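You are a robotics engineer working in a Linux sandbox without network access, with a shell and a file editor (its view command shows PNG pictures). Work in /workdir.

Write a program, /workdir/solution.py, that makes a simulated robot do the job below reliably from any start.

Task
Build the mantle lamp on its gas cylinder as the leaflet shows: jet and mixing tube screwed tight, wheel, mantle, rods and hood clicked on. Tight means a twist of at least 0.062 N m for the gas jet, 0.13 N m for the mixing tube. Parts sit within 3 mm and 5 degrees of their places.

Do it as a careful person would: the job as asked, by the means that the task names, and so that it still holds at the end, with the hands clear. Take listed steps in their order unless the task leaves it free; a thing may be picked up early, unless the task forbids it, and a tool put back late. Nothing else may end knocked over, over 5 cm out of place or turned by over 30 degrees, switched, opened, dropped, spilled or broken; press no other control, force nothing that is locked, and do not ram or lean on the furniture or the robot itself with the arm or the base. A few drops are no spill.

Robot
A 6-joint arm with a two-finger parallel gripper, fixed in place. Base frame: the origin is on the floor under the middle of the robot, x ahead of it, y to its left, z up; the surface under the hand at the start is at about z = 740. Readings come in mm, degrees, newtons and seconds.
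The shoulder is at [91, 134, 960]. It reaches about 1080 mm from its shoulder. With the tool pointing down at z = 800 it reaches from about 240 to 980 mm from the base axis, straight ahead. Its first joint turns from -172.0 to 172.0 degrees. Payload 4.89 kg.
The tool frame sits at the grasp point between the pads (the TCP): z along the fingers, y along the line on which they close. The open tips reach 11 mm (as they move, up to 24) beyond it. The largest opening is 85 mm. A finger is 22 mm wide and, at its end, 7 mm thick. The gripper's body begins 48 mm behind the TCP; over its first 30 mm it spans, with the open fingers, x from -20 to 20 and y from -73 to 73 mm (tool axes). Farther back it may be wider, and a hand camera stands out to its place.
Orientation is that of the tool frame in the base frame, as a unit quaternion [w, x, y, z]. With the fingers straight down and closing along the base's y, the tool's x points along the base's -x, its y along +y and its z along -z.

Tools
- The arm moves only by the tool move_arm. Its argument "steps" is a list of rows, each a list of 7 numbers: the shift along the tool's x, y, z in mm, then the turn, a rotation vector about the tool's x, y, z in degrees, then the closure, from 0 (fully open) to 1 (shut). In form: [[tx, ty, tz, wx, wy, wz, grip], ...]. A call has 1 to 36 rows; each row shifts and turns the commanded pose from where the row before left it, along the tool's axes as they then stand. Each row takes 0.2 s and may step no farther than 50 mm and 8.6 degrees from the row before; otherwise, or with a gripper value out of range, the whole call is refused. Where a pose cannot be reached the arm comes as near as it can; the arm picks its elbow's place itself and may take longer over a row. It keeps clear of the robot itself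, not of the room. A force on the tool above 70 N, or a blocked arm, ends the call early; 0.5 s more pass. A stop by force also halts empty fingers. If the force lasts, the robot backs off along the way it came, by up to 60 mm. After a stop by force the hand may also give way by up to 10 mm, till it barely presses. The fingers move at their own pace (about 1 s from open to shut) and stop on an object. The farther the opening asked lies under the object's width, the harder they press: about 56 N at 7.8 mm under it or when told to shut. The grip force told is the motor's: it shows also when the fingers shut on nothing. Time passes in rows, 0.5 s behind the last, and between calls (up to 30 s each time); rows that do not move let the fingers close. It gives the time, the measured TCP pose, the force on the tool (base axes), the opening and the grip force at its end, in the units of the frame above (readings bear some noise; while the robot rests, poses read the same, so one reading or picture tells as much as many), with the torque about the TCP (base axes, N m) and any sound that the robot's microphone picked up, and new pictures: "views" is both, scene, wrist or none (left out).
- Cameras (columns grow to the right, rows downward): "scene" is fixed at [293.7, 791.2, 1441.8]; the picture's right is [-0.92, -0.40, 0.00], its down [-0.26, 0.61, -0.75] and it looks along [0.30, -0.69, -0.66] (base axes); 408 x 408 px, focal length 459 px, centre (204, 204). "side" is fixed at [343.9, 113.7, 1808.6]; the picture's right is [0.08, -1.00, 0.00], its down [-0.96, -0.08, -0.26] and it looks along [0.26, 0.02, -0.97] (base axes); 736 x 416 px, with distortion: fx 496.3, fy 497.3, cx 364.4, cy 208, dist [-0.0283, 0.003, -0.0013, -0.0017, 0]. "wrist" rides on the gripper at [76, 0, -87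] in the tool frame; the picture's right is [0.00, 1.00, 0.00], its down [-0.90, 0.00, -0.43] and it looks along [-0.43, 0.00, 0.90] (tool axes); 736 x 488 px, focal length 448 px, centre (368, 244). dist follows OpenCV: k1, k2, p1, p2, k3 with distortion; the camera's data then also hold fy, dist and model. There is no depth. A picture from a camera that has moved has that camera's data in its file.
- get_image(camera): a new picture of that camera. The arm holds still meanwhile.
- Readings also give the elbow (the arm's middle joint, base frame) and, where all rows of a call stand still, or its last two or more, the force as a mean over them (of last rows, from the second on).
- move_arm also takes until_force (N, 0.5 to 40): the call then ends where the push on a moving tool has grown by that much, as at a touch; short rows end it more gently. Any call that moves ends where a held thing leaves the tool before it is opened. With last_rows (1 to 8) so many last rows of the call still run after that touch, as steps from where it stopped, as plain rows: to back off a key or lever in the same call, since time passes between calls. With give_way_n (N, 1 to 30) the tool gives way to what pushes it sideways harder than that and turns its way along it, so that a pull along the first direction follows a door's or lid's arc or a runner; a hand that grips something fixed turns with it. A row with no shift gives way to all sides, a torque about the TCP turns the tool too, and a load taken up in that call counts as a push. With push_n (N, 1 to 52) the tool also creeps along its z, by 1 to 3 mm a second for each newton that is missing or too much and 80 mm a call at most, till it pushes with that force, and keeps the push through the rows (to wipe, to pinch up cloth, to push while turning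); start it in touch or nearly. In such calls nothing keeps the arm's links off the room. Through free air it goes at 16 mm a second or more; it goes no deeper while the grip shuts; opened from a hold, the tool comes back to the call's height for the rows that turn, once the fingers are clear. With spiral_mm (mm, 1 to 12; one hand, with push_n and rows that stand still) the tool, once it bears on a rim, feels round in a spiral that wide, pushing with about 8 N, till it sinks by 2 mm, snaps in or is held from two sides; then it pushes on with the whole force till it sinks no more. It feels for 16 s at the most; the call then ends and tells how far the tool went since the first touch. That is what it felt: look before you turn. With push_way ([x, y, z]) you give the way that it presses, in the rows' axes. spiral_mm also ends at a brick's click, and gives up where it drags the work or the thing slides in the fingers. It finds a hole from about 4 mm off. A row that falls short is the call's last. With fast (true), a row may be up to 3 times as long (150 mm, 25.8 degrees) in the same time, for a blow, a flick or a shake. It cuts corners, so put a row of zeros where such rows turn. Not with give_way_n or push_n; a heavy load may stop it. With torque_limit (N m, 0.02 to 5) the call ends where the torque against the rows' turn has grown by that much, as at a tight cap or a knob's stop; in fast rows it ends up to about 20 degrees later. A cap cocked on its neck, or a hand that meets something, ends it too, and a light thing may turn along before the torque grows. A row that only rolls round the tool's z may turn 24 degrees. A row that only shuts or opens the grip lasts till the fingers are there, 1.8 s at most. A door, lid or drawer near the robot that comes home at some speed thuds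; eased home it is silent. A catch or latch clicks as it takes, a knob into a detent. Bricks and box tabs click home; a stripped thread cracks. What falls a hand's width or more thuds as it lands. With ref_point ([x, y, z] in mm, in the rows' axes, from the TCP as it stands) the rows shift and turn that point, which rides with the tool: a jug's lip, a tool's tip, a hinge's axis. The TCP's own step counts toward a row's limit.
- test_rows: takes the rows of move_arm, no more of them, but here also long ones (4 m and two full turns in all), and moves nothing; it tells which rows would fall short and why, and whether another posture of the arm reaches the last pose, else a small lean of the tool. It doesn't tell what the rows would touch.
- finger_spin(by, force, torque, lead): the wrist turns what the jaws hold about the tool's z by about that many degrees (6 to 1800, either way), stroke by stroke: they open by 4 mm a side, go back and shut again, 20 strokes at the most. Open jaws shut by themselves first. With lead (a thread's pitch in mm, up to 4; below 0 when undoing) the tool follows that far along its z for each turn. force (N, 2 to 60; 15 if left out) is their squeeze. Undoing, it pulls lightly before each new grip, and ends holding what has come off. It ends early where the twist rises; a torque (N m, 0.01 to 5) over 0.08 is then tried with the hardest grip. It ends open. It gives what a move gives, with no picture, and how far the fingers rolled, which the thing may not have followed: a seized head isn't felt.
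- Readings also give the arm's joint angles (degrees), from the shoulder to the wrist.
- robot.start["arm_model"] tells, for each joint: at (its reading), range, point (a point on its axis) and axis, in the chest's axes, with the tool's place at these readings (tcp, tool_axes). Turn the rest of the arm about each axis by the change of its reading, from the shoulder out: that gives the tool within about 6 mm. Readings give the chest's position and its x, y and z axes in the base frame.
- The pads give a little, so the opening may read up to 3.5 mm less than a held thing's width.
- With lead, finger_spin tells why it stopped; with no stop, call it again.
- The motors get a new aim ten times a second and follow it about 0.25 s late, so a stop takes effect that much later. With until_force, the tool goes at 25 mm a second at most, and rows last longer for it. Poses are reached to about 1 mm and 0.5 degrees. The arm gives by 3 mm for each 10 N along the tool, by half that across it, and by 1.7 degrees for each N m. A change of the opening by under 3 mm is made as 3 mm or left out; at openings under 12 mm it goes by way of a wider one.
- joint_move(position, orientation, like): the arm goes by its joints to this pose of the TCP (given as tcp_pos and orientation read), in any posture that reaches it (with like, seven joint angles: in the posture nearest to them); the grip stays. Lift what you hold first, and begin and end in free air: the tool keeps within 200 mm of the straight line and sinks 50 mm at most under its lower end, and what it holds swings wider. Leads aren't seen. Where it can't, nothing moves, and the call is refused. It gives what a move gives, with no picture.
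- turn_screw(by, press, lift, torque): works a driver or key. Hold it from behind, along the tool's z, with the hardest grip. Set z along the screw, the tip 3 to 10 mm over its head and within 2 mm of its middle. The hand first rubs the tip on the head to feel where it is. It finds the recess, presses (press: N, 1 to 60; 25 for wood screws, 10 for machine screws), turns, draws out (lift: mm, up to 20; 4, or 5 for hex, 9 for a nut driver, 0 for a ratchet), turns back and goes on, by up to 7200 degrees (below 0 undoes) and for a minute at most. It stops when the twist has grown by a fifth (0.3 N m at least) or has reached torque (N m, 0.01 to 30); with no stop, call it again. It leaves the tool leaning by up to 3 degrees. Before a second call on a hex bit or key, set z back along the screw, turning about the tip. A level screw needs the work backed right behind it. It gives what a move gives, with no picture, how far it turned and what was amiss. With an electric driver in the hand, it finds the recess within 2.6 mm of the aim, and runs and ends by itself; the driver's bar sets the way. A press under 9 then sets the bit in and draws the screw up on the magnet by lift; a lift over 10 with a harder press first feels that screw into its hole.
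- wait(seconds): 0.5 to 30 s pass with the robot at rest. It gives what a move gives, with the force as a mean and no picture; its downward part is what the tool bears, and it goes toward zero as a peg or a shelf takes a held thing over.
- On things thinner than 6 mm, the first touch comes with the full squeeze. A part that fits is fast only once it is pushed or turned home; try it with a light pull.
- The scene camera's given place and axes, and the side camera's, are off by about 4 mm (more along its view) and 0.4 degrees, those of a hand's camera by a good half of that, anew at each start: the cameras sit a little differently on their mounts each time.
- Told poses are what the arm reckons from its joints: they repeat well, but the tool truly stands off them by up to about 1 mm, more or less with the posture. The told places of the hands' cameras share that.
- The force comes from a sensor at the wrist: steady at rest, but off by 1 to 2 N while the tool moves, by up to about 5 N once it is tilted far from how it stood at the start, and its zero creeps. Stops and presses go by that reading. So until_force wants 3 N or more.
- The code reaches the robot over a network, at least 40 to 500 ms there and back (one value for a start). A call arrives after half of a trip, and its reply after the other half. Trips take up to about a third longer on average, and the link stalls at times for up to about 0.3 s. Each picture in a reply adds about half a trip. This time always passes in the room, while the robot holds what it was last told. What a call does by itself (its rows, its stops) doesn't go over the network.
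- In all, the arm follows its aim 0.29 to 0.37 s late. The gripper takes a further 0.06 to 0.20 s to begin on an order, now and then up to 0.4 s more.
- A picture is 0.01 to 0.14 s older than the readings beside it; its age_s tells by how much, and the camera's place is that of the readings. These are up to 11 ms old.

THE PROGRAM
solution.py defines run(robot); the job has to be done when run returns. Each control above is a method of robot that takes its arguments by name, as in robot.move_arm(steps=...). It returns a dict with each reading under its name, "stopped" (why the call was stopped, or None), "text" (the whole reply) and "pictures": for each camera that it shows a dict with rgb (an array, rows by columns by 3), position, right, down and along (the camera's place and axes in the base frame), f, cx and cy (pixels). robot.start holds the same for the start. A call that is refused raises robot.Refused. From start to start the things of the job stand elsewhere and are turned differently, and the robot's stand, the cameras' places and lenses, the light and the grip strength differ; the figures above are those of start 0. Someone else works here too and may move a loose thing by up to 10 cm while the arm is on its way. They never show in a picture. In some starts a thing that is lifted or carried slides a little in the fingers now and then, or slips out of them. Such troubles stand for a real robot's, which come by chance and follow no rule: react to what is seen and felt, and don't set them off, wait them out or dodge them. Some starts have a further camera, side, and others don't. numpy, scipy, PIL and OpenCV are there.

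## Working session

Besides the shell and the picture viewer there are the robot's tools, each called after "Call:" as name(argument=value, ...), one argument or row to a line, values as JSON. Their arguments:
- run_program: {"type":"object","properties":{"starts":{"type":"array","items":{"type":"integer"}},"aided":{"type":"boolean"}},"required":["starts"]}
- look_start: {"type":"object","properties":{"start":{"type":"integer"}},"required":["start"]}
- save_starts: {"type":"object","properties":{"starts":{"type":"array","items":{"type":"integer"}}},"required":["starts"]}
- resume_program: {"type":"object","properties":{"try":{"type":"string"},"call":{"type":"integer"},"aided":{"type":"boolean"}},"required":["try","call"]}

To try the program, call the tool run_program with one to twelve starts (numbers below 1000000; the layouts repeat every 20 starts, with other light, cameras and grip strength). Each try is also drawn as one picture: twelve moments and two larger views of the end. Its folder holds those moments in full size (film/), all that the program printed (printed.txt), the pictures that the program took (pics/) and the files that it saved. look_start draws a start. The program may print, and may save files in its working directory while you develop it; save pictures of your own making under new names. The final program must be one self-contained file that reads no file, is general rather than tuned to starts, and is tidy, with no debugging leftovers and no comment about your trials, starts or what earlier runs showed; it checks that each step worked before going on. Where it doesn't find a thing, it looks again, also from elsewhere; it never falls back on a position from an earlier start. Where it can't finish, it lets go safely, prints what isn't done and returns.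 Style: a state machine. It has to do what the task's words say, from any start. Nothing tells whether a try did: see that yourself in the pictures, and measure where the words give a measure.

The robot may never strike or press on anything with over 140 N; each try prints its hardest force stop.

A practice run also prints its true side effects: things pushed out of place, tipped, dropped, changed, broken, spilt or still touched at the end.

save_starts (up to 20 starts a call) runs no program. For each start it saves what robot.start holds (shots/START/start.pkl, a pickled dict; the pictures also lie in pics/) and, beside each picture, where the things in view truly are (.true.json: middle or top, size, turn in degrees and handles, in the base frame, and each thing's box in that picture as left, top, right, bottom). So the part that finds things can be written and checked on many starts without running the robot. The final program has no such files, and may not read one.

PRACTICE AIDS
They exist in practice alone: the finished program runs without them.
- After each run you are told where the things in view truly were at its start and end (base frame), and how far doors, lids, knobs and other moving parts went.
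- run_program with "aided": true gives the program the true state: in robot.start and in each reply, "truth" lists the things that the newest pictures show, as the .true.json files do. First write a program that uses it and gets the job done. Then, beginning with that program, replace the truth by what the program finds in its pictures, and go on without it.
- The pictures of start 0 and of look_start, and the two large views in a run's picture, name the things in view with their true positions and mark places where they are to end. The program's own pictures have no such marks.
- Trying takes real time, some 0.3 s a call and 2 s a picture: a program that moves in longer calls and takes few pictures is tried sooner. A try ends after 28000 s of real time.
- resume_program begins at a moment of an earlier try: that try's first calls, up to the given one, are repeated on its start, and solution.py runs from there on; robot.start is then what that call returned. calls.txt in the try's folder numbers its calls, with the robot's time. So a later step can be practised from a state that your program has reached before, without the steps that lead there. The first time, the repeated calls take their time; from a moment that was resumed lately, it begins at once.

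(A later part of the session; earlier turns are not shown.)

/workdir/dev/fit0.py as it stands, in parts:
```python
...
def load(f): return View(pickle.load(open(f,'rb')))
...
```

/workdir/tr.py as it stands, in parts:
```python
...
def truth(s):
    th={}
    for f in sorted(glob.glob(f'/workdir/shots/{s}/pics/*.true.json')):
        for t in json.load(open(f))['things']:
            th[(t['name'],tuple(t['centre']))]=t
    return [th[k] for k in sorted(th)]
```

Call:
resume_program(
  try="012_start0",
  call=408,
  aided=true,
)

```text
start 0: the program ran to its end; ended at 633 s after 24 calls; force stops 0; side effects: none; picture: runs/013_start0/film.png
truly, at the start (base frame, mm): lamp dish middle [654.0, 443.0, 758.0], turned -82.0 degrees; spacer ring middle [559.0, 209.0, 756.0], turned 46.0 degrees; air sleeve middle [620.0, 11.0, 757.0], turned -18.0 degrees; lamp glass middle [712.0, 23.0, 799.0], turned 158.0 degrees; valve wheel middle [539.0, 280.0, 765.0], turned -90.0 degrees; gas jet middle [620.0, 305.0, 756.0], turned 81.0 degrees; mixing tube middle [546.0, 142.0, 763.0], turned -161.0 degrees; lamp mantle middle [504.0, -123.0, 765.0], turned 109.0 degrees; guard rod middle [565.0, 470.0, 799.0], turned -90.0 degrees; guard rod middle [565.0, 430.0, 799.0], turned -90.0 degrees; guard rod middle [565.0, 390.0, 799.0], turned -90.0 degrees; guard rod middle [565.0, 350.0, 799.0], turned -90.0 degrees; lamp hood middle [646.0, -228.0, 767.0], turned 90.0 degrees; gas cylinder middle [689.0, 170.0, 826.0], turned -90.0 degrees; mantle lamp board middle [635.0, 170.0, 758.0], turned -90.0 degrees
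truly, at the end (base frame, mm): lamp dish middle [690.0, 170.0, 880.0], turned -91.0 degrees; spacer ring middle [690.0, 170.0, 885.0], turned 45.0 degrees; air sleeve middle [691.0, 171.0, 910.0], turned -23.0 degrees; lamp glass middle [691.0, 170.0, 925.0], turned 158.0 degrees; valve wheel middle [609.0, 171.0, 861.0], turned -90.0 degrees; mixing tube middle [690.0, 170.0, 912.0], turned -168.0 degrees; lamp mantle middle [690.0, 170.0, 948.0], turned 165.0 degrees; guard rod middle [654.0, 135.0, 925.0], turned -46.0 degrees; guard rod middle [655.0, 206.0, 925.0], turned -136.0 degrees; guard rod middle [726.0, 205.0, 925.0], turned -46.0 degrees; lamp hood middle [691.0, 170.0, 987.0], turned 90.0 degrees; gas cylinder middle [689.0, 170.0, 826.0], turned -90.0 degrees; mantle lamp board middle [635.0, 170.0, 758.0], turned -90.0 degrees; mantle lamp leaflet middle [987.0, 57.0, 873.0], turned -88.0 degrees
   TRUTH [('lamp hood', [691.0, 167.0, 1033.0], 90.0, 1)]
 t 617.3 p [689.5, 172.1, 1030.0] F [-0.3, -0.1, -0.7] M [0.03, -0.04, 0.01] w 20.0 55.3
   TRUTH [('lamp hood', [692.0, 171.0, 1002.0], 90.0, 0)]
STOP stopped in row 10: the force on the tool changed by as much as was asked
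touch t 620.1 p [688.7, 171.5, 1015.8] F [-1.5, -0.2, -0.9] M [-0.07, -0.04, -0.01] w 20.0 56.1
   TRUTH [('lamp hood', [690.0, 170.0, 988.0], 90.0, 1)]
push t 621.1 p [688.9, 171.6, 1015.7] F [-4.7, -1.6, 2.2] M [-0.06, -0.06, 0.01] w 20.0 55.9
push t 622.0 p [688.8, 171.5, 1015.4] F [-5.5, -2.0, 5.7] M [0.06, -0.11, 0.01] w 20.0 55.7
push t 622.9 p [688.8, 171.0, 1015.1] F [-5.6, -1.9, 8.1] M [0.07, -0.06, 0.0] w 20.0 55.6
push t 623.8 p [688.8, 171.0, 1015.0] F [-5.7, -2.0, 12.0] M [0.1, 0.0, 0.01] w 20.0 56.0
push t 624.7 p [688.8, 171.0, 1015.0] F [-6.2, -1.8, 16.4] M [-0.01, 0.04, 0.01] w 20.0 55.9
push t 625.6 p [688.9, 171.0, 1014.9] F [-7.5, -1.0, 20.9] M [0.07, 0.12, 0.0] w 20.0 55.6
push t 626.5 p [688.9, 171.0, 1014.9] F [-7.1, -2.2, 24.0] M [0.01, 0.05, -0.01] w 20.0 55.7
push t 627.4 p [689.0, 171.0, 1014.8] F [-8.4, -1.9, 28.3] M [-0.01, 0.05, 0.01] w 20.0 55.8
pull t 628.3 p [689.0, 171.0, 1014.9] F [-8.2, -1.7, 24.4] M [0.03, 0.01, 0.0] w 20.0 55.4
grip t 631.3 p [688.7, 171.1, 1015.1] F [-0.6, 0.1, 0.0] M [0.0, -0.08, 0.01] w 36.3 0.0
   TRUTH [('lamp hood', [691.0, 170.0, 987.0], 90.0, 0)]
```

```bash
cd /workdir; ls; ls dev runs; cat dev/lib0.py
```

```text
dev
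pics
runs
shots
solution.py
start0
tr.py
view
dev:
e1.py
e10.py
e11.py
e12.py
e2.py
e3.py
e4.py
e5.py
e6.py
e7.py
e8.py
e9.py
fit0.py
g1.py
g2.py
g3.py
grid.py
last.sh
lib0.py
mont.py

runs:
002_start0
003_start0
004_start0
005_start0
006_start0
007_start0
008_start0
009_start0
010_start0
011_start0
012_start0
013_start0
import numpy as np, cv2, pickle, json, math
from scipy.spatial.transform import Rotation as Rot
from PIL import Image

def quat2R(q): return Rot.from_quat([q[1],q[2],q[3],q[0]]).as_matrix()
def R2quat(R):
    q=Rot.from_matrix(R).as_quat(); return [float(q[3]),float(q[0]),float(q[1]),float(q[2])]
def rz(a): return Rot.from_euler('z',a,degrees=True).as_matrix()
def ry(a): return Rot.from_euler('y',a,degrees=True).as_matrix()
def rx(a): return Rot.from_euler('x',a,degrees=True).as_matrix()
DOWN=np.diag([-1.,1.,-1.])
CAM_T=np.array([76.,0,-87.])
V=lambda *a: np.array(a,float)
class Arm:
    def __init__(s,robot):
        s.r=robot; s.last=robot.start; s.n=0
        s.p=np.array(s.last['tcp_pos'],float); s.R=quat2R(s.last['orientation'])
        s.g=0.0
    def meas(s): return np.array(s.last['tcp_pos'],float),quat2R(s.last['orientation'])
    def sync(s): s.p,s.R=s.meas()
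    def rows(s,p,R,g,step=45,ang=8):
        d=p-s.p; rv=Rot.from_matrix(s.R.T@R).as_rotvec()
        n=max(1,int(np.ceil(max(np.linalg.norm(d)/step,np.degrees(np.linalg.norm(rv))/ang))))
        out=[];Rc=s.R
        for i in range(n):
            out.append([*map(float,Rc.T@d/n),*map(float,np.degrees(rv)/n),float(g)])
            Rc=Rc@Rot.from_rotvec(rv/n).as_matrix()
        return out
    def go(s,p,R=None,g=None,step=45,ang=8,views='none',still=0,**k):
        p=np.array(p,float); R=s.R if R is None else R; g=s.g if g is None else g
        rows=s.rows(p,R,g,step,ang)+[[0,0,0,0,0,0,float(g)]]*still
        while rows:
            a,rows=rows[:36],rows[36:]
            s.last=s.r.move_arm(steps=a,views=views if not rows else 'none',**k)
            if s.last['stopped']: break
        s.p,s.R,s.g=p,R,g
        if s.last['stopped']:
            print('STOP',s.last['stopped'].split(';')[0][:110]); s.sync()
        return s.last
    def show(s,tag=''):
        l=s.last; pm,Rm=s.meas()
        print(tag,'t',l['time'],'p',l['tcp_pos'],'err',np.round(pm-s.p,1),'rerr',np.round(np.degrees(Rot.from_matrix(Rm@s.R.T).as_rotvec()),2),'F',l['wrist_force'],'M',l['moment'],'w',l['gripper_width'],l['grip_force'],'q',l['joint angles'],l['stopped'])
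    def pic(s,name=None,cam='wrist'):
        r=s.r.get_image(camera=cam); P=r['pictures'][cam]
        if name: pickle.dump(dict(P,tcp=s.last['tcp_pos'],ori=s.last['orientation'],truth=r.get('truth')),open(name+'.pkl','wb'))
        return P
    def look(s,target,dist,R,name=None):
        along=R@V(-0.4287,0,0.9034)
        s.go(np.array(target)-along*dist-R@CAM_T,R,still=1); s.show(name)
        return s.pic(name)
def find(tr,name):
    return [t for t in tr if t['name']==name]
STD={'stopped','text','time','tcp_pos','orientation','wrist_force','moment','gripper_width','grip_force','joint angles','elbow',"joints allow a turn about the tool's z of",'chest position','chest axes','truth','pictures'}
def tip(w): return math.sqrt(57.15**2-(w/2-5.5)**2)-32.8
def G(w): return float(np.clip(1-w/85,0,1))
class A2(Arm):
    def say(s,tag=''):
        l=s.last
        extra=[x[:150] for x in l['text'].split('\n') if x.split(':')[0] not in STD and not x.startswith(('mean force','stopped in row'))]
        print(tag,'t',l['time'],'p',l['tcp_pos'],'F',l['wrist_force'],'M',l['moment'],'w',l['gripper_width'],l['grip_force'],*extra)
    def to(s,p,R=None,g=None,fine=True,**k):
        p=np.array(p,float); R=s.R if R is None else R
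        r=s.go(p,R,g,**k)
        if fine and not r['stopped']:
            pm,Rm=s.meas()
            s.p,s.R=s.p+0.8*(pm-s.p),Rot.from_rotvec(0.8*Rot.from_matrix(Rm@s.R.T).as_rotvec()).as_matrix()@s.R
            if np.linalg.norm(pm-p)>0.5: s.go(p,R)
        return s.last
    def by(s,d,**k): return s.go(s.p+np.array(d,float),**k)
    def grip(s,w):
        s.g=G(w); s.last=s.r.move_arm(steps=[[0,0,0,0,0,0,s.g]],views='none'); s.say('grip')
    def truth(s,name):
        t=find(s.r.get_image(camera='side')['truth'],name) or find(s.r.get_image(camera='wrist')['truth'],name)
        print('   TRUTH',[(x['name'],x['centre'],x['yaw'],x['tilt']) for x in t]); return t
    def over(s,p,R,w=None,z=1000):
        s.go([s.p[0],s.p[1],max(z,s.p[2])]); s.to([p[0],p[1],z],R,None if w is None else G(w))
OFF=V(-0.9,1.25,0); L=V(690,170,0)+OFF
Z=V(0,0,1)
def frame(axis,theta,up=True):
    a=np.array(axis,float); h=V(a[0],a[1],0); h/=np.linalg.norm(h); t=np.radians(theta)
    z=-h*np.sin(t)-Z*np.cos(t); x=(-h*np.cos(t)+Z*np.sin(t))*(1 if up else -1)
    return np.c_[x,np.cross(z,x),z]
def axis_of(yaw,tilt): return rz(yaw)@ry(tilt)@Z
def erect(R,ax,yaw=0):
    k=R.T@ax; th=np.degrees(np.arctan2(k[0],-k[2]))
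    return rz(yaw)@ry(th)@DOWN
```

```bash
cd /workdir; cat dev/fit0.py; cat dev/g1.py; cat dev/e12.py; cat tr.py; cat dev/mont.py
```

```text
import numpy as np, cv2, pickle
from scipy.spatial.transform import Rotation as Rot
from scipy.optimize import least_squares
from scipy.ndimage import map_coordinates
from PIL import Image
np.set_printoptions(suppress=True,linewidth=200,precision=2)
V=lambda *a: np.array(a,float)
CAM_AT=V(75.8,0,-87.2); CAM_AXES=np.array([[0,-0.9031,-0.4295],[1,0,0],[0,-0.4295,0.9031]])
def rv(v): return Rot.from_rotvec(v,degrees=True).as_matrix()
class View:
    def __init__(s,P):
        s.rgb=P['rgb']; s.f=P['f']; s.c=V(P['cx'],P['cy'])-0.5
        s.R=np.c_[P['right'],P['down'],P['along']]@CAM_AXES.T; s.p=P['position']-s.R@CAM_AT
        s.im=cv2.GaussianBlur(s.rgb.astype(np.float32),(0,0),0.6)
    def proj(s,X,m):
        Q=((X-s.p)@s.R-CAM_AT-m[:3])@(CAM_AXES@rv(m[3:6]))
        return Q[...,:2]/Q[...,2:]*s.f+s.c
def load(f): return View(pickle.load(open(f,'rb')))
def lathe(prof,n=64,ph=0):
    a=np.arange(n)*2*np.pi/n+ph
    return np.concatenate([np.c_[r*np.cos(a),r*np.sin(a),np.full(n,z)] for r,z in prof])
def outline(v,pieces,m,hide,step=3):
    uv=[v.proj(P,m).astype(np.float32) for P in pieces]
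    idx=[cv2.convexHull(u,returnPoints=False,clockwise=False)[:,0] for u in uv]
    off=np.cumsum([0]+[len(p) for p in pieces]); out=[]
    for k,(u,h) in enumerate(zip(uv,idx)):
        if hide[k] is None: continue
        a=u[h]; b=np.roll(a,-1,0); L=np.linalg.norm(b-a,axis=1); cs=np.r_[0,np.cumsum(L)]
        s=np.arange(0.5,cs[-1],step); e=np.searchsorted(cs,s,side='right')-1; t=(s-cs[e])/L[e]
        p=a[e]+(b-a)[e]*t[:,None]; d=(b-a)[e]/L[e,None]; n=np.c_[d[:,1],-d[:,0]]
        ok=(p[:,0]>8)&(p[:,0]<727)&(p[:,1]>8)&(p[:,1]<479)
        ok&=~((p[:,1]>285)&(abs(p[:,0]-368)>145))
        for j in hide[k]:
            if j==k: continue
            A=uv[j][idx[j]]; D=np.roll(A,-1,0)-A; N=np.c_[D[:,1],-D[:,0]]/np.linalg.norm(D,axis=1)[:,None]
            ok&=((p@N.T-(A*N).sum(1)).max(1)>1.5)
        out.append(np.c_[off[k]+h[e],off[k]+np.roll(h,-1)[e],t,n][ok])
    return np.concatenate(out)
def pts(X,o):
    return X[o[:,0].astype(int)]*(1-o[:,2:3])+X[o[:,1].astype(int)]*o[:,2:3]
def edges(v,p,n,reach):
    s=np.arange(-reach-1,reach+1.01,0.5); q=p[:,None]+n[:,None]*s[None,:,None]
    t=np.c_[-n[:,1],n[:,0]]
    pr=sum(cv2.remap(v.im,(q[...,0]+k*t[:,:1]).astype(np.float32),(q[...,1]+k*t[:,1:]).astype(np.float32),cv2.INTER_CUBIC) for k in(-1,0,1))/3
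    d=pr[:,2:]-pr[:,:-2]; lum=d.mean(2,keepdims=True)
    g=np.sqrt(((d-lum)**2).sum(2)*4+lum[...,0]**2*0.7); s=s[1:-1]
    i=np.argmax((g*np.exp(-0.5*(s/(reach*1.2))**2))[:,1:-1],1)+1; r=np.arange(len(p))
    a,b,c=g[r,i-1],g[r,i],g[r,i+1]; ok=(b>=a)&(b>=c)&(b>4)
    return s[i]+0.25*(a-c)/np.minimum(a-2*b+c,-1e-6),ok
def fit(views,build,x,sig,hide,reach=(8,5,3,2,2),draw=None):
    x0=x=np.array(x,float); sig=np.array(sig,float)
    for rc in reach:
        M=[]; pc=build(x[6:]); X=np.concatenate(pc)
        for v in views:
            o=outline(v,pc,x[:6],hide); p=v.proj(pts(X,o),x[:6]); d,ok=edges(v,p,o[:,3:],rc)
            M.append((o[ok],(p+o[:,3:]*d[:,None])[ok]))
        def res(x):
            X=np.concatenate(build(x[6:]))
            return np.concatenate([((v.proj(pts(X,o),x[:6])-q)*o[:,3:]).sum(1) for v,(o,q) in zip(views,M)]+[(x-x0)/sig])
        r=least_squares(res,x,loss='cauchy',f_scale=max(0.4,rc/4),max_nfev=15); x=r.x
    e=r.fun[:-len(x)]; print('n',len(e),'med',np.median(abs(e)).round(2),'in1',np.mean(abs(e)<1).round(2))
    if draw:
        ims=[]; pc=build(x[6:]); X=np.concatenate(pc)
        for v in views:
            p=v.proj(pts(X,outline(v,pc,x[:6],hide)),x[:6]); lo=np.maximum(p.min(0)-8,0).astype(int); hi=(p.max(0)+8).astype(int)
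            sc=480/max(hi-lo); im=cv2.resize(v.rgb[lo[1]:hi[1],lo[0]:hi[0]],None,fx=sc,fy=sc,interpolation=cv2.INTER_CUBIC)
            for u in (p-lo+0.5)*sc-0.5: cv2.circle(im,(int(round(u[0])),int(round(u[1]))),1,(255,0,255),-1)
            W=np.zeros((482,482,3),np.uint8); W[:im.shape[0],:im.shape[1]]=im; ims.append(W)
        while len(ims)%3: ims.append(ims[0]*0)
        Image.fromarray(np.vstack([np.hstack(ims[i:i+3]) for i in range(0,len(ims),3)])).save(draw)
    return x
from fit0 import *
d='../runs/005_start0/'
vs=[load(d+f'cyl{i}.pkl') for i in range(12)]
X90=rv([0,-90,0])
def build(x):
    cx,cy,yaw,zt,rs,rf,zf0,zf1,zs,rt,lt,rp,lp,rp2,lp2,ch=x
    R=rv([0,0,yaw]); c=V(cx,cy,0)
    P=[lathe([(rs,zf1),(rs,zt-ch),(rs-ch,zt)],32),lathe([(rf,zf0),(rf,zf1)]),
       lathe([(rt,25),(rt,lt)],32)@X90.T+V(0,0,zs),lathe([(rp,lt-2),(rp,lp2),(rp2,lp)],32)@X90.T+V(0,0,zs),
       lathe([(15,850),(15,zf0)],16), lathe([(14,zf1),(14,zf1+4)],16),lathe([(9,0),(9,27)],16)@X90.T+V(0,0,zs)]
    return [p@R.T+c for p in P]
x0=[0]*6+[690,170,0,901,6,22,870,874,862,6,70,4,82,2.5,78,0.5]
hide=[[1,5],[0,2,4,5],[0,1,3,4,6],[0,1,2],None,None,None]
x=fit(vs,build,x0,[3]*3+[0.5]*3+[10]*16,hide,(12,8,5,3,2,2),draw='../view/a.png')
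print(x[:6]); print(dict(zip('cx,cy,yaw,zt,rs,rf,zf0,zf1,zs,rt,lt,rp,lp,rp2,lp2,ch'.split(','),x[6:].round(2).tolist())))
def run(robot):
    a=A2(robot); a.g=1.0
    a.by([0,0,35]); a.sync(); t=a.truth('lamp hood')
    a.to(L+Z*1030,DOWN); a.to(L+Z*1030,DOWN); a.say(); t=a.truth('lamp hood'); a.pic('h3')
    a.by([0,0,-25],step=2,until_force=4); a.say('touch'); a.truth('lamp hood')
    for i in range(8):
        a.by([0,0,-2]); a.say('push')
        if a.last.get('heard') or a.last['wrist_force'][2]>40: break
    a.sync(); a.by([0,0,2]); a.say('pull'); a.by([0,0,-2]); a.grip(36); a.by([0,0,60])
    a.truth('lamp hood'); a.pic('h4')
import json,pickle,glob
def truth(s):
    th={}
    for f in sorted(glob.glob(f'/workdir/shots/{s}/pics/*.true.json')):
        for t in json.load(open(f))['things']:
            th[(t['name'],tuple(t['centre']))]=t
    return [th[k] for k in sorted(th)]
import pickle,numpy as np,sys
from PIL import Image,ImageDraw
def mont(files,out,cols=3,crop=None,sc=2,flip=False,gain=1):
    ims=[]
    for f in files:
        if f.endswith('.pkl'): im=pickle.load(open(f,'rb'))['rgb']
        else: im=np.array(Image.open(f).convert('RGB'))
        if crop: im=im[crop[1]:crop[3],crop[0]:crop[2]]
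        if flip: im=im[::-1,::-1]
        im=np.clip(im*float(gain),0,255).astype(np.uint8)
        m=Image.fromarray(im); m=m.resize((int(m.width*sc),int(m.height*sc)),Image.LANCZOS)
        ImageDraw.Draw(m).text((3,3),'/'.join(f.split('/')[-2:]),fill=(255,255,0)); ims.append(m)
    w=max(i.width for i in ims);h=max(i.height for i in ims)
    W=Image.new('RGB',(w*cols,h*((len(ims)+cols-1)//cols)))
    for i,m in enumerate(ims): W.paste(m,(w*(i%cols),h*(i//cols)))
    W.save(out)
```

```bash
cd /workdir; cat dev/g2.py; cat dev/g3.py; cat runs/013_start0/printed.txt; ls runs/005_start0 shots/0 shots/0/pics; python -c "
import pickle
s=pickle.load(open('shots/0/start.pkl','rb'))
print(s.keys()); print(s['arm_model']); print(s['text'])
for k,v in s['pictures'].items(): print(k,{a:b for a,b in v.items() if a!='rgb'})
"
```

```text
from fit0 import *
import sys
d='../runs/005_start0/'; d3='../runs/003_start0/'
M=[2.11,0.01,-3.72,-0.26,-0.21,0.16]
def pose(P,x):
    R=rv([0,0,x[3]])@rv([0,x[4],0]); return [p@R.T+x[:3] for p in P]
def go(name,files,shape,names,x0,p0,hide,reach=(8,5,3,2,2),psig=[5]*5):
    vs=[load(f+'.pkl') for f in files]
    x=fit(vs,lambda x:pose(shape(*x[5:]),x),M+list(p0)+list(x0),[0.01]*3+[0.001]*3+list(psig)+[3]*len(x0),hide,reach,draw=f'../view/f_{name}.png')
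    print(name,x[6:11],dict(zip(names.split(),x[11:].round(2).tolist())))
if __name__=='__main__':
  go('jet',[d+'jet0',d+'jet1',d+'jet2',d3+'jet0'],lambda rs,ls,lh,rt,L:[lathe([(rs-.5,-10),(rs,-9.5),(rs,ls-10)],24),lathe([(5.77,ls-10),(5.77,lh-10),(rt,L-10)],6,np.pi/6)],'rs ls lh rt L',[3,8,17,2.5,20],[619,307,756,-9,90],[[1],[0]])
  go('tube',[d+'tube0',d+'tube1',d+'tube2',d3+'tube0',d3+'tube2'],lambda rk,lk,rt,ch,L:[lathe([(rk,-22),(rk,lk-22)],48),lathe([(rt,lk-22),(rt,L-22-1.5),(rt-ch,L-22)],32)],'rk lk rt ch L',[13,14,9,1,44],[545,144,763,-251,-98+196],[[1],[0]]) if 0 else None
  go('tube',[d+'tube0',d+'tube1',d+'tube2',d3+'tube0',d3+'tube2'],lambda rk,lk,rt,ch,L:[lathe([(rk,-22),(rk,lk-22)],48),lathe([(rt,lk-22),(rt,L-22-1.5),(rt-ch,L-22)],32)],'rk lk rt ch L',[13,14,9,1,44],[545,144,763,-105,98],[[1],[0]],(12,8,5,3,2))
  def man(rc,lc,rb,zb,hb):
    a=np.linspace(-1.2,1.57,14); return [lathe([(rc,-21.5),(rc,lc-21.5)],48),lathe(list(zip(rb*np.cos(a),zb-21.5+hb*np.sin(a))),32)]
  go('mantle',[d+'mantle0',d+'mantle1',d+'mantle2',d3+'mantle0',d3+'mantle1'],man,'rc lc rb zb hb',[13,14,14,28,15],[503,-121,765,5,87],[[1],[0]],(12,8,5,3,2))
  go('ring',[d+'ring0',d+'ring1',d+'ring2'],lambda r,h,ri:[lathe([(r,-5),(r,h-5)],48),lathe([(ri,h-5)],32)],'r h ri',[16,10,6.5],[558,211,756,0,0],[[],[]],psig=[5,5,5,.01,.01])
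  go('sleeve',[d+'sleeve0',d+'sleeve1',d+'sleeve2',d3+'sleeve0'],lambda r,h,ri:[lathe([(r,-6.5),(r,h-6.5)],48),lathe([(ri,h-6.5)],32)],'r h ri',[12.5,13,10],[619,13,757.5,0,0],[[],None],psig=[5,5,5,.01,.01])
  go('wheel',[d3+'wheel0',d3+'wheel1',d3+'cyl3'],lambda r,L,c0,c1:[lathe([(r-c0,-11),(r,-11+c0),(r,L-11-c1),(r-c1,L-11)],8,np.pi/8)],'r L c0 c1',[15.7,22,2,2],[538,282,765.5,0,90],[[]])
  go('hood',[d+'hood0',d+'hood1',d+'hood2',d3+'hood0',d3+'hood1'],lambda r,z0,r1,z1,rk,zk,ck:[lathe([(r,z0-20),(r1,z1-20),(12,2)],96),lathe([(rk,3),(rk,zk-20-ck),(rk-ck,zk-20)],32)],'r z0 r1 z1 rk zk ck',[62,8,40,17,10,40,2],[645,-226,767,-90,13],[[1],[]],(14,8,5,3,2))
from g2 import *
def dish(r,h,rs,ro,ri,hs,rd,dd,zd,q,zq,rr,zr):
    P=[lathe([(r,0),(r,h)],128)]
    for k in range(4):
        a=np.pi/4+k*np.pi/2; c=V(rs*np.cos(a),rs*np.sin(a),0); P+=[lathe([(ro,hs)],32)+c]
    for k in range(8):
        a=np.pi/8+k*np.pi/4; P+=[lathe([(dd,zd)],24)+V(rd*np.cos(a),rd*np.sin(a),0)]
    P+=[lathe([(q*2**.5,zq)],4,np.pi/4),lathe([(rr,zr)],96)]
    return P
go('dish',[d+'dish0',d+'dish1',d+'dish2',d3+'dish1',d3+'dish0'],dish,'r h rs ro ri hs rd dd zd q zq rr zr',[60,10,51,6,4,14,26,2.6,4,9.6,7,38,11],[653,445,751,8,0],[[]]*15,(6,4,3,2,2),psig=[5,5,.01,5,.01])
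go('glass',[d+'glass0',d+'glass1',d+'glass2',d3+'glass0'],lambda r,h,ri:[lathe([(r,h)],96),lathe([(ri,h)],96)],'r h ri',[42,96,39.5],[711,25,751,0,0],[[],[]],(3,2,2),psig=[5,5,.01,.01,.01])
   TRUTH [('lamp hood', [691.0, 167.0, 1033.0], 90.0, 1)]
 t 617.3 p [689.5, 172.1, 1030.0] F [-0.3, -0.1, -0.7] M [0.03, -0.04, 0.01] w 20.0 55.3
   TRUTH [('lamp hood', [692.0, 171.0, 1002.0], 90.0, 0)]
STOP stopped in row 10: the force on the tool changed by as much as was asked
touch t 620.1 p [688.7, 171.5, 1015.8] F [-1.5, -0.2, -0.9] M [-0.07, -0.04, -0.01] w 20.0 56.1
   TRUTH [('lamp hood', [690.0, 170.0, 988.0], 90.0, 1)]
push t 621.1 p [688.9, 171.6, 1015.7] F [-4.7, -1.6, 2.2] M [-0.06, -0.06, 0.01] w 20.0 55.9
push t 622.0 p [688.8, 171.5, 1015.4] F [-5.5, -2.0, 5.7] M [0.06, -0.11, 0.01] w 20.0 55.7
push t 622.9 p [688.8, 171.0, 1015.1] F [-5.6, -1.9, 8.1] M [0.07, -0.06, 0.0] w 20.0 55.6
push t 623.8 p [688.8, 171.0, 1015.0] F [-5.7, -2.0, 12.0] M [0.1, 0.0, 0.01] w 20.0 56.0
push t 624.7 p [688.8, 171.0, 1015.0] F [-6.2, -1.8, 16.4] M [-0.01, 0.04, 0.01] w 20.0 55.9
push t 625.6 p [688.9, 171.0, 1014.9] F [-7.5, -1.0, 20.9] M [0.07, 0.12, 0.0] w 20.0 55.6
push t 626.5 p [688.9, 171.0, 1014.9] F [-7.1, -2.2, 24.0] M [0.01, 0.05, -0.01] w 20.0 55.7
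push t 627.4 p [689.0, 171.0, 1014.8] F [-8.4, -1.9, 28.3] M [-0.01, 0.05, 0.01] w 20.0 55.8
pull t 628.3 p [689.0, 171.0, 1014.9] F [-8.2, -1.7, 24.4] M [0.03, 0.01, 0.0] w 20.0 55.4
grip t 631.3 p [688.7, 171.1, 1015.1] F [-0.6, 0.1, 0.0] M [0.0, -0.08, 0.01] w 36.3 0.0
   TRUTH [('lamp hood', [691.0, 170.0, 987.0], 90.0, 0)]
runs/005_start0:
calls.txt
cyl0.pkl
cyl1.pkl
cyl10.pkl
cyl11.pkl
cyl2.pkl
cyl3.pkl
cyl4.pkl
cyl5.pkl
cyl6.pkl
cyl7.pkl
cyl8.pkl
cyl9.pkl
dish0.pkl
dish1.pkl
dish2.pkl
film
film.png
glass0.pkl
glass1.pkl
glass2.pkl
hood0.pkl
hood1.pkl
hood2.pkl
jet0.pkl
jet1.pkl
jet2.pkl
mantle0.pkl
mantle1.pkl
mantle2.pkl
pics
printed.txt
ring0.pkl
ring1.pkl
ring2.pkl
rods0.pkl
rods1.pkl
rods2.pkl
sleeve0.pkl
sleeve1.pkl
sleeve2.pkl
solution.py
tube0.pkl
tube1.pkl
tube2.pkl
wheel0.pkl
wheel1.pkl
wheel2.pkl

shots/0:
pics
start.pkl

shots/0/pics:
000_scene.json
000_scene.png
000_scene.true.json
000_side.json
000_side.png
000_side.true.json
000_wrist.json
000_wrist.png
000_wrist.true.json
dict_keys(['stopped', 'text', 'time', 'tcp_pos', 'orientation', 'wrist_force', 'moment', 'gripper_width', 'grip_force', 'joint angles', 'elbow', 'chest position', 'chest axes', 'pictures', 'arm_model'])
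{'at': [-12.95, 2.09, 0.0, 101.71, 103.77, 89.94, -13.05], 'range': [[-170.0, 170.0], [-95.0, 112.0], [0.0, 0.0], [2.0, 164.0], [-66.0, 273.0], [-170.0, 170.0], [-175.0, 175.0]], 'point': [[60.0, 0.0, 0.0], [90.9, 134.5, 0.0], [90.9, 134.5, 0.0], [76.7, 3.3, 424.7], [447.7, -82.0, 331.2], [476.2, 41.8, 331.2], [573.6, 19.5, 231.1]], 'axis': [[0.0, 0.0, 1.0], [0.2241, 0.9746, 0.0], [0.0, 0.0, 0.0], [0.2241, 0.9746, 0.0], [-0.2241, -0.9746, 0.0], [-0.9746, 0.2241, 0.0006], [-0.0003, 0.0012, -1.0]], 'slides': [False, False, False, False, False, False, False], 'tcp': [573.5, 19.7, 89.1], 'tool_axes': [[-1.0, -0.0018, 0.0003], [-0.0018, 1.0, 0.0012], [-0.0003, 0.0012, -1.0]]}
time: 0.0
tcp_pos: [573.6, 20.0, 1049.0]
orientation: [0.0, -0.001, 1.0, 0.001]
wrist_force: [0.0, 0.0, 0.0]
moment: [0.0, 0.0, 0.0]
gripper_width: 85.1
grip_force: 0.0
joint angles: [-13.0, 2.1, 0.0, 101.7, 103.8, 89.9, -13.1]
elbow: [77.1, 3.3, 1385.1]
chest position: [-0.0, -0.0, 959.9]
chest axes: [[1.0, 0.0004, 0.0], [-0.0004, 1.0, 0.0], [0.0, 0.0, 1.0]]
scene {'position': array([ 293.7,  791.2, 1441.8]), 'right': array([-0.9179, -0.3968,  0.    ]), 'down': array([-0.2629,  0.6081, -0.7491]), 'along': array([ 0.2972, -0.6876, -0.6625]), 'f': 459.2, 'cx': 204.0, 'cy': 204.0, 'age_s': 0.088}
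wrist {'position': array([ 498.2,   20.3, 1136.4]), 'right': array([-3.e-03,  1.e+00,  6.e-04]), 'down': array([0.9034, 0.0023, 0.4287]), 'along': array([ 0.4287,  0.0018, -0.9034]), 'f': 447.8, 'cx': 368.0, 'cy': 244.0, 'age_s': 0.098}
side {'position': array([ 343.9,  113.7, 1808.6]), 'right': array([ 0.0784, -0.9969,  0.    ]), 'down': array([-0.9633, -0.0758, -0.2576]), 'along': array([ 0.2568,  0.0202, -0.9663]), 'f': 496.3, 'cx': 364.4, 'cy': 208.0, 'fy': 497.3, 'dist': array([-0.0283,  0.003 , -0.0013, -0.0017,  0.    ]), 'model': 'radial', 'age_s': 0.107}
```

View /workdir/start0/pics/000_scene.png

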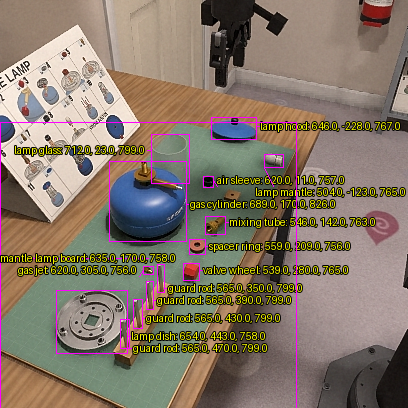

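View /workdir/start0/pics/000_wrist.png

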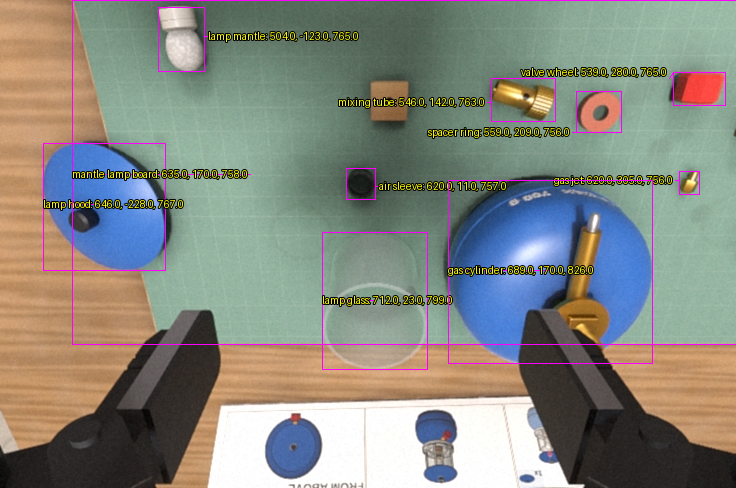

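```bash
cd /workdir; python -c "
from tr import *
import numpy as np
short={'gas jet':'jet','mixing tube':'tube','lamp mantle':'man','air sleeve':'slv','spacer ring':'ring','lamp dish':'dish','lamp glass':'gl','lamp hood':'hood','valve wheel':'wh'}
for s in range(20):
    T=truth(s); c=[t for t in T if t['name']=='gas cylinder']
    L=np.array(c[0]['centre']) if c else None
    out=[]
    for n in short:
        for t in T:
            if t['name']==n:
                d=np.array(t['centre'])-L
                out.append('%s(%d,%d,%d y%d t%d)'%(short[n],d[0],d[1],t['centre'][2],t.get('yaw',0),t.get('tilt',0)))
    print(s,L[:2],' '.join(out))
print(sorted(set(t['name'] for s in range(20) for t in truth(s))))
"; ls view | head -80
```

```text
0 [689. 170.] jet(-69,135,756 y81 t90) tube(-143,-28,763 y-161 t98) man(-185,-293,765 y109 t87) slv(-69,-159,757 y-18 t0) ring(-130,39,756 y46 t0) dish(-35,273,758 y-82 t0) gl(23,-147,799 y158 t0) hood(-43,-398,767 y90 t13) wh(-150,110,765 y-90 t90)
a.png
b.png
c.png
d.png
f_dish.png
f_glass.png
f_hood.png
f_jet.png
f_mantle.png
f_ring.png
f_sleeve.png
f_tube.png
f_wheel.png
leaf.png
leaf0.png
leaf1.png
leaf2.png
leaf3.png
leaf4.png
leaf5.png
m_side_0.png
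m_side_8.png
m_wrist_0.pngTraceback (most recent call last):
  File "<string>", line 12, in <module>
    d=np.array(t['centre'])-L
      ~~~~~~~~~~~~~~~~~~~~~^~
TypeError: unsupported operand type(s) for -: 'float' and 'NoneType'
```

```bash
cd /workdir; python -c "
from tr import *
import numpy as np
short={'gas jet':'jet','mixing tube':'tube','lamp mantle':'man','air sleeve':'slv','spacer ring':'ring','lamp dish':'dish','lamp glass':'gl','lamp hood':'hood','valve wheel':'wh'}
for s in range(20):
    T=truth(s); c=[t for t in T if t['name']=='gas cylinder']
    b=[t for t in T if t['name']=='mantle lamp board']
    L=np.array(c[0]['centre']) if c else (np.array(b[0]['centre'])+[55,0,0] if b else np.zeros(3))
    out=[]
    for n in short:
        for t in T:
            if t['name']==n:
                d=np.array(t['centre'])-L
                out.append('%s(%d,%d,%d y%d t%d)'%(short[n],d[0],d[1],t['centre'][2],t.get('yaw',0),t.get('tilt',0)))
    print(s,L[:2],' '.join(out))
print(sorted(set(t['name'] for s in range(20) for t in truth(s))))
"
```

```text
0 [689. 170.] jet(-69,135,756 y81 t90) tube(-143,-28,763 y-161 t98) man(-185,-293,765 y109 t87) slv(-69,-159,757 y-18 t0) ring(-130,39,756 y46 t0) dish(-35,273,758 y-82 t0) gl(23,-147,799 y158 t0) hood(-43,-398,767 y90 t13) wh(-150,110,765 y-90 t90)
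1 [0. 0.] jet(745,144,756 y-105 t90) tube(700,220,773 y-90 t0) man(721,-74,765 y-50 t87) slv(651,121,757 y68 t0) ring(724,293,756 y-16 t0) dish(807,441,758 y-180 t0) gl(819,125,799 y-179 t0) hood(855,-35,771 y-90 t0) wh(689,380,765 y-90 t90)
2 [0. 0.] jet(469,465,756 y40 t90) tube(570,201,763 y-62 t98) man(574,-47,765 y-113 t87) slv(455,231,752 y106 t34) ring(545,310,756 y-90 t0) dish(684,553,758 y135 t0) gl(512,85,799 y-34 t0) hood(706,-118,769 y-157 t16) wh(539,380,765 y-90 t90)
3 [0. 0.] jet(515,93,756 y138 t90) tube(600,220,773 y-90 t0) man(898,-15,754 y173 t87) slv(545,205,757 y172 t0) ring(595,310,756 y-90 t0) dish(705,628,758 y-102 t0) gl(762,104,799 y-56 t0) hood(642,-65,771 y132 t0) wh(589,380,765 y-90 t90)
4 [689. 170.] jet(-124,-239,756 y0 t90) tube(-112,-25,763 y21 t98) man(-79,-255,765 y-78 t87) slv(-196,-99,757 y59 t0) ring(-150,51,756 y61 t0) dish(11,257,758 y158 t0) gl(-55,-164,799 y80 t0) hood(-26,-349,771 y0 t0) wh(-150,110,765 y-90 t90)
5 [0. 0.] jet(556,219,745 y-136 t90) tube(682,-1,763 y-63 t98) man(598,-209,765 y-77 t87) slv(580,111,757 y-37 t0) ring(651,58,756 y-34 t0) dish(773,279,758 y58 t0) gl(709,-85,799 y-129 t0) hood(735,-281,771 y-174 t0) wh(639,180,765 y-90 t90)
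6 [789. 220.] jet(-232,82,749 y86 t37) tube(-119,-20,763 y-63 t98) man(-165,-298,765 y-166 t87) slv(-190,-238,757 y148 t0) ring(-142,-97,756 y23 t0) dish(-4,334,758 y-179 t0) gl(6,-165,799 y-90 t0) hood(-15,-335,771 y-102 t0) wh(-150,110,765 y-90 t90)
7 [639. 120.] jet(-194,-89,756 y112 t90) tube(-137,45,763 y88 t98) man(-190,-298,765 y48 t87) slv(-176,-128,757 y111 t0) ring(-128,-99,756 y173 t0) dish(-7,238,758 y144 t0) gl(6,-165,799 y-90 t0) hood(-17,-359,771 y-104 t0) wh(-150,110,765 y-90 t90)
8 [0. 0.] jet(635,31,756 y-69 t90) tube(683,282,763 y2 t98) man(628,-56,765 y-33 t87) slv(588,59,757 y135 t0) ring(644,120,756 y133 t0) dish(747,516,758 y176 t0) gl(783,67,799 y61 t0) hood(828,-176,768 y-170 t13) wh(639,330,765 y-90 t90)
9 [0. 0.] jet(554,-91,745 y115 t90) tube(644,54,763 y-72 t98) man(594,-173,765 y-4 t87) slv(574,36,757 y32 t0) ring(645,160,756 y-90 t0) dish(812,413,758 y-77 t0) gl(807,-67,799 y0 t0) hood(826,-221,771 y95 t0) wh(639,230,765 y-90 t90)
10 [689. 170.] jet(-230,-137,749 y-120 t133) tube(-137,-80,763 y-64 t98) man(-130,-366,764 y-104 t87) slv(-216,-31,757 y-104 t0) ring(-144,40,756 y-90 t0) dish(-29,271,758 y179 t0) gl(-60,-181,799 y-1 t0) hood(50,-363,771 y82 t0) wh(-150,110,765 y-90 t90)
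11 [0. 0.] jet(647,-72,756 y-35 t90) tube(696,90,763 y32 t98) man(743,-209,764 y15 t87) slv(639,-14,757 y34 t0) ring(699,147,756 y8 t0) dish(840,402,758 y-4 t0) gl(777,-40,799 y-161 t0) hood(864,-245,771 y-61 t0) wh(689,230,765 y-90 t90)
12 [639. 220.] jet(-160,-50,756 y62 t90) tube(-112,-43,763 y-69 t98) man(-138,-389,758 y-135 t118) slv(-195,-110,757 y-83 t0) ring(-144,40,756 y-90 t0) dish(-27,295,758 y-74 t0) gl(-50,-167,799 y145 t0) hood(-17,-391,769 y-176 t15) wh(-150,110,765 y-90 t90)
13 [0. 0.] jet(571,126,756 y-52 t90) tube(522,180,763 y-72 t98) man(727,-36,764 y165 t87) slv(473,101,757 y14 t0) ring(512,326,756 y151 t0) dish(636,463,758 y116 t0) gl(645,105,799 y-90 t0) hood(621,-82,771 y165 t0) wh(489,380,765 y-90 t90)
14 [0. 0.] jet(521,-185,756 y136 t90) tube(625,106,763 y139 t98) man(589,-185,764 y-118 t87) slv(530,-132,757 y98 t0) ring(595,160,756 y-90 t0) dish(718,316,758 y-113 t0) gl(745,-45,799 y-90 t0) hood(742,-206,771 y-128 t0) wh(589,230,765 y-90 t90)
15 [789. 270.] jet(-234,-42,745 y150 t90) tube(-132,-87,763 y-10 t98) man(-173,-330,764 y172 t87) slv(-186,-59,757 y163 t0) ring(-144,40,756 y-90 t0) dish(11,171,758 y-112 t0) gl(-153,-193,799 y-70 t0) hood(37,-328,771 y-136 t0) wh(-150,110,765 y-90 t90)
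16 [0. 0.] jet(510,307,756 y-97 t90) tube(548,187,763 y-2 t98) man(582,-4,764 y-142 t87) slv(485,196,757 y-118 t0) ring(551,238,756 y-149 t0) dish(682,507,758 y-84 t0) gl(689,119,799 y-100 t0) hood(709,-87,771 y-103 t0) wh(539,380,765 y-90 t90)
17 [0. 0.] jet(649,-76,756 y-71 t90) tube(724,33,763 y-16 t98) man(773,-284,753 y-81 t87) slv(656,-43,757 y6 t0) ring(717,112,756 y-115 t0) dish(834,397,758 y19 t0) gl(855,-68,799 y141 t0) hood(896,-206,771 y177 t0) wh(689,230,765 y-90 t90)
18 [639. 120.] jet(-181,-191,756 y131 t90) tube(-136,-104,763 y-115 t98) man(-94,-422,753 y-94 t87) slv(-231,-203,753 y-21 t43) ring(-143,-48,756 y-131 t0) dish(-34,166,758 y102 t0) gl(-22,-166,799 y-108 t0) hood(19,-345,771 y14 t0) wh(-150,110,765 y-90 t90)
19 [0. 0.] jet(562,267,756 y-67 t90) tube(600,70,773 y-90 t0) man(801,-135,765 y68 t87) slv(525,164,757 y-14 t0) ring(605,139,756 y25 t0) dish(712,309,758 y87 t0) gl(745,-45,799 y-90 t0) hood(749,-240,771 y98 t0) wh(589,230,765 y-90 t90)
['air sleeve', 'gas cylinder', 'gas jet', 'guard rod', 'lamp dish', 'lamp glass', 'lamp hood', 'lamp mantle', 'mantle lamp board', 'mantle lamp leaflet', 'mixing tube', 'spacer ring', 'valve wheel']
```

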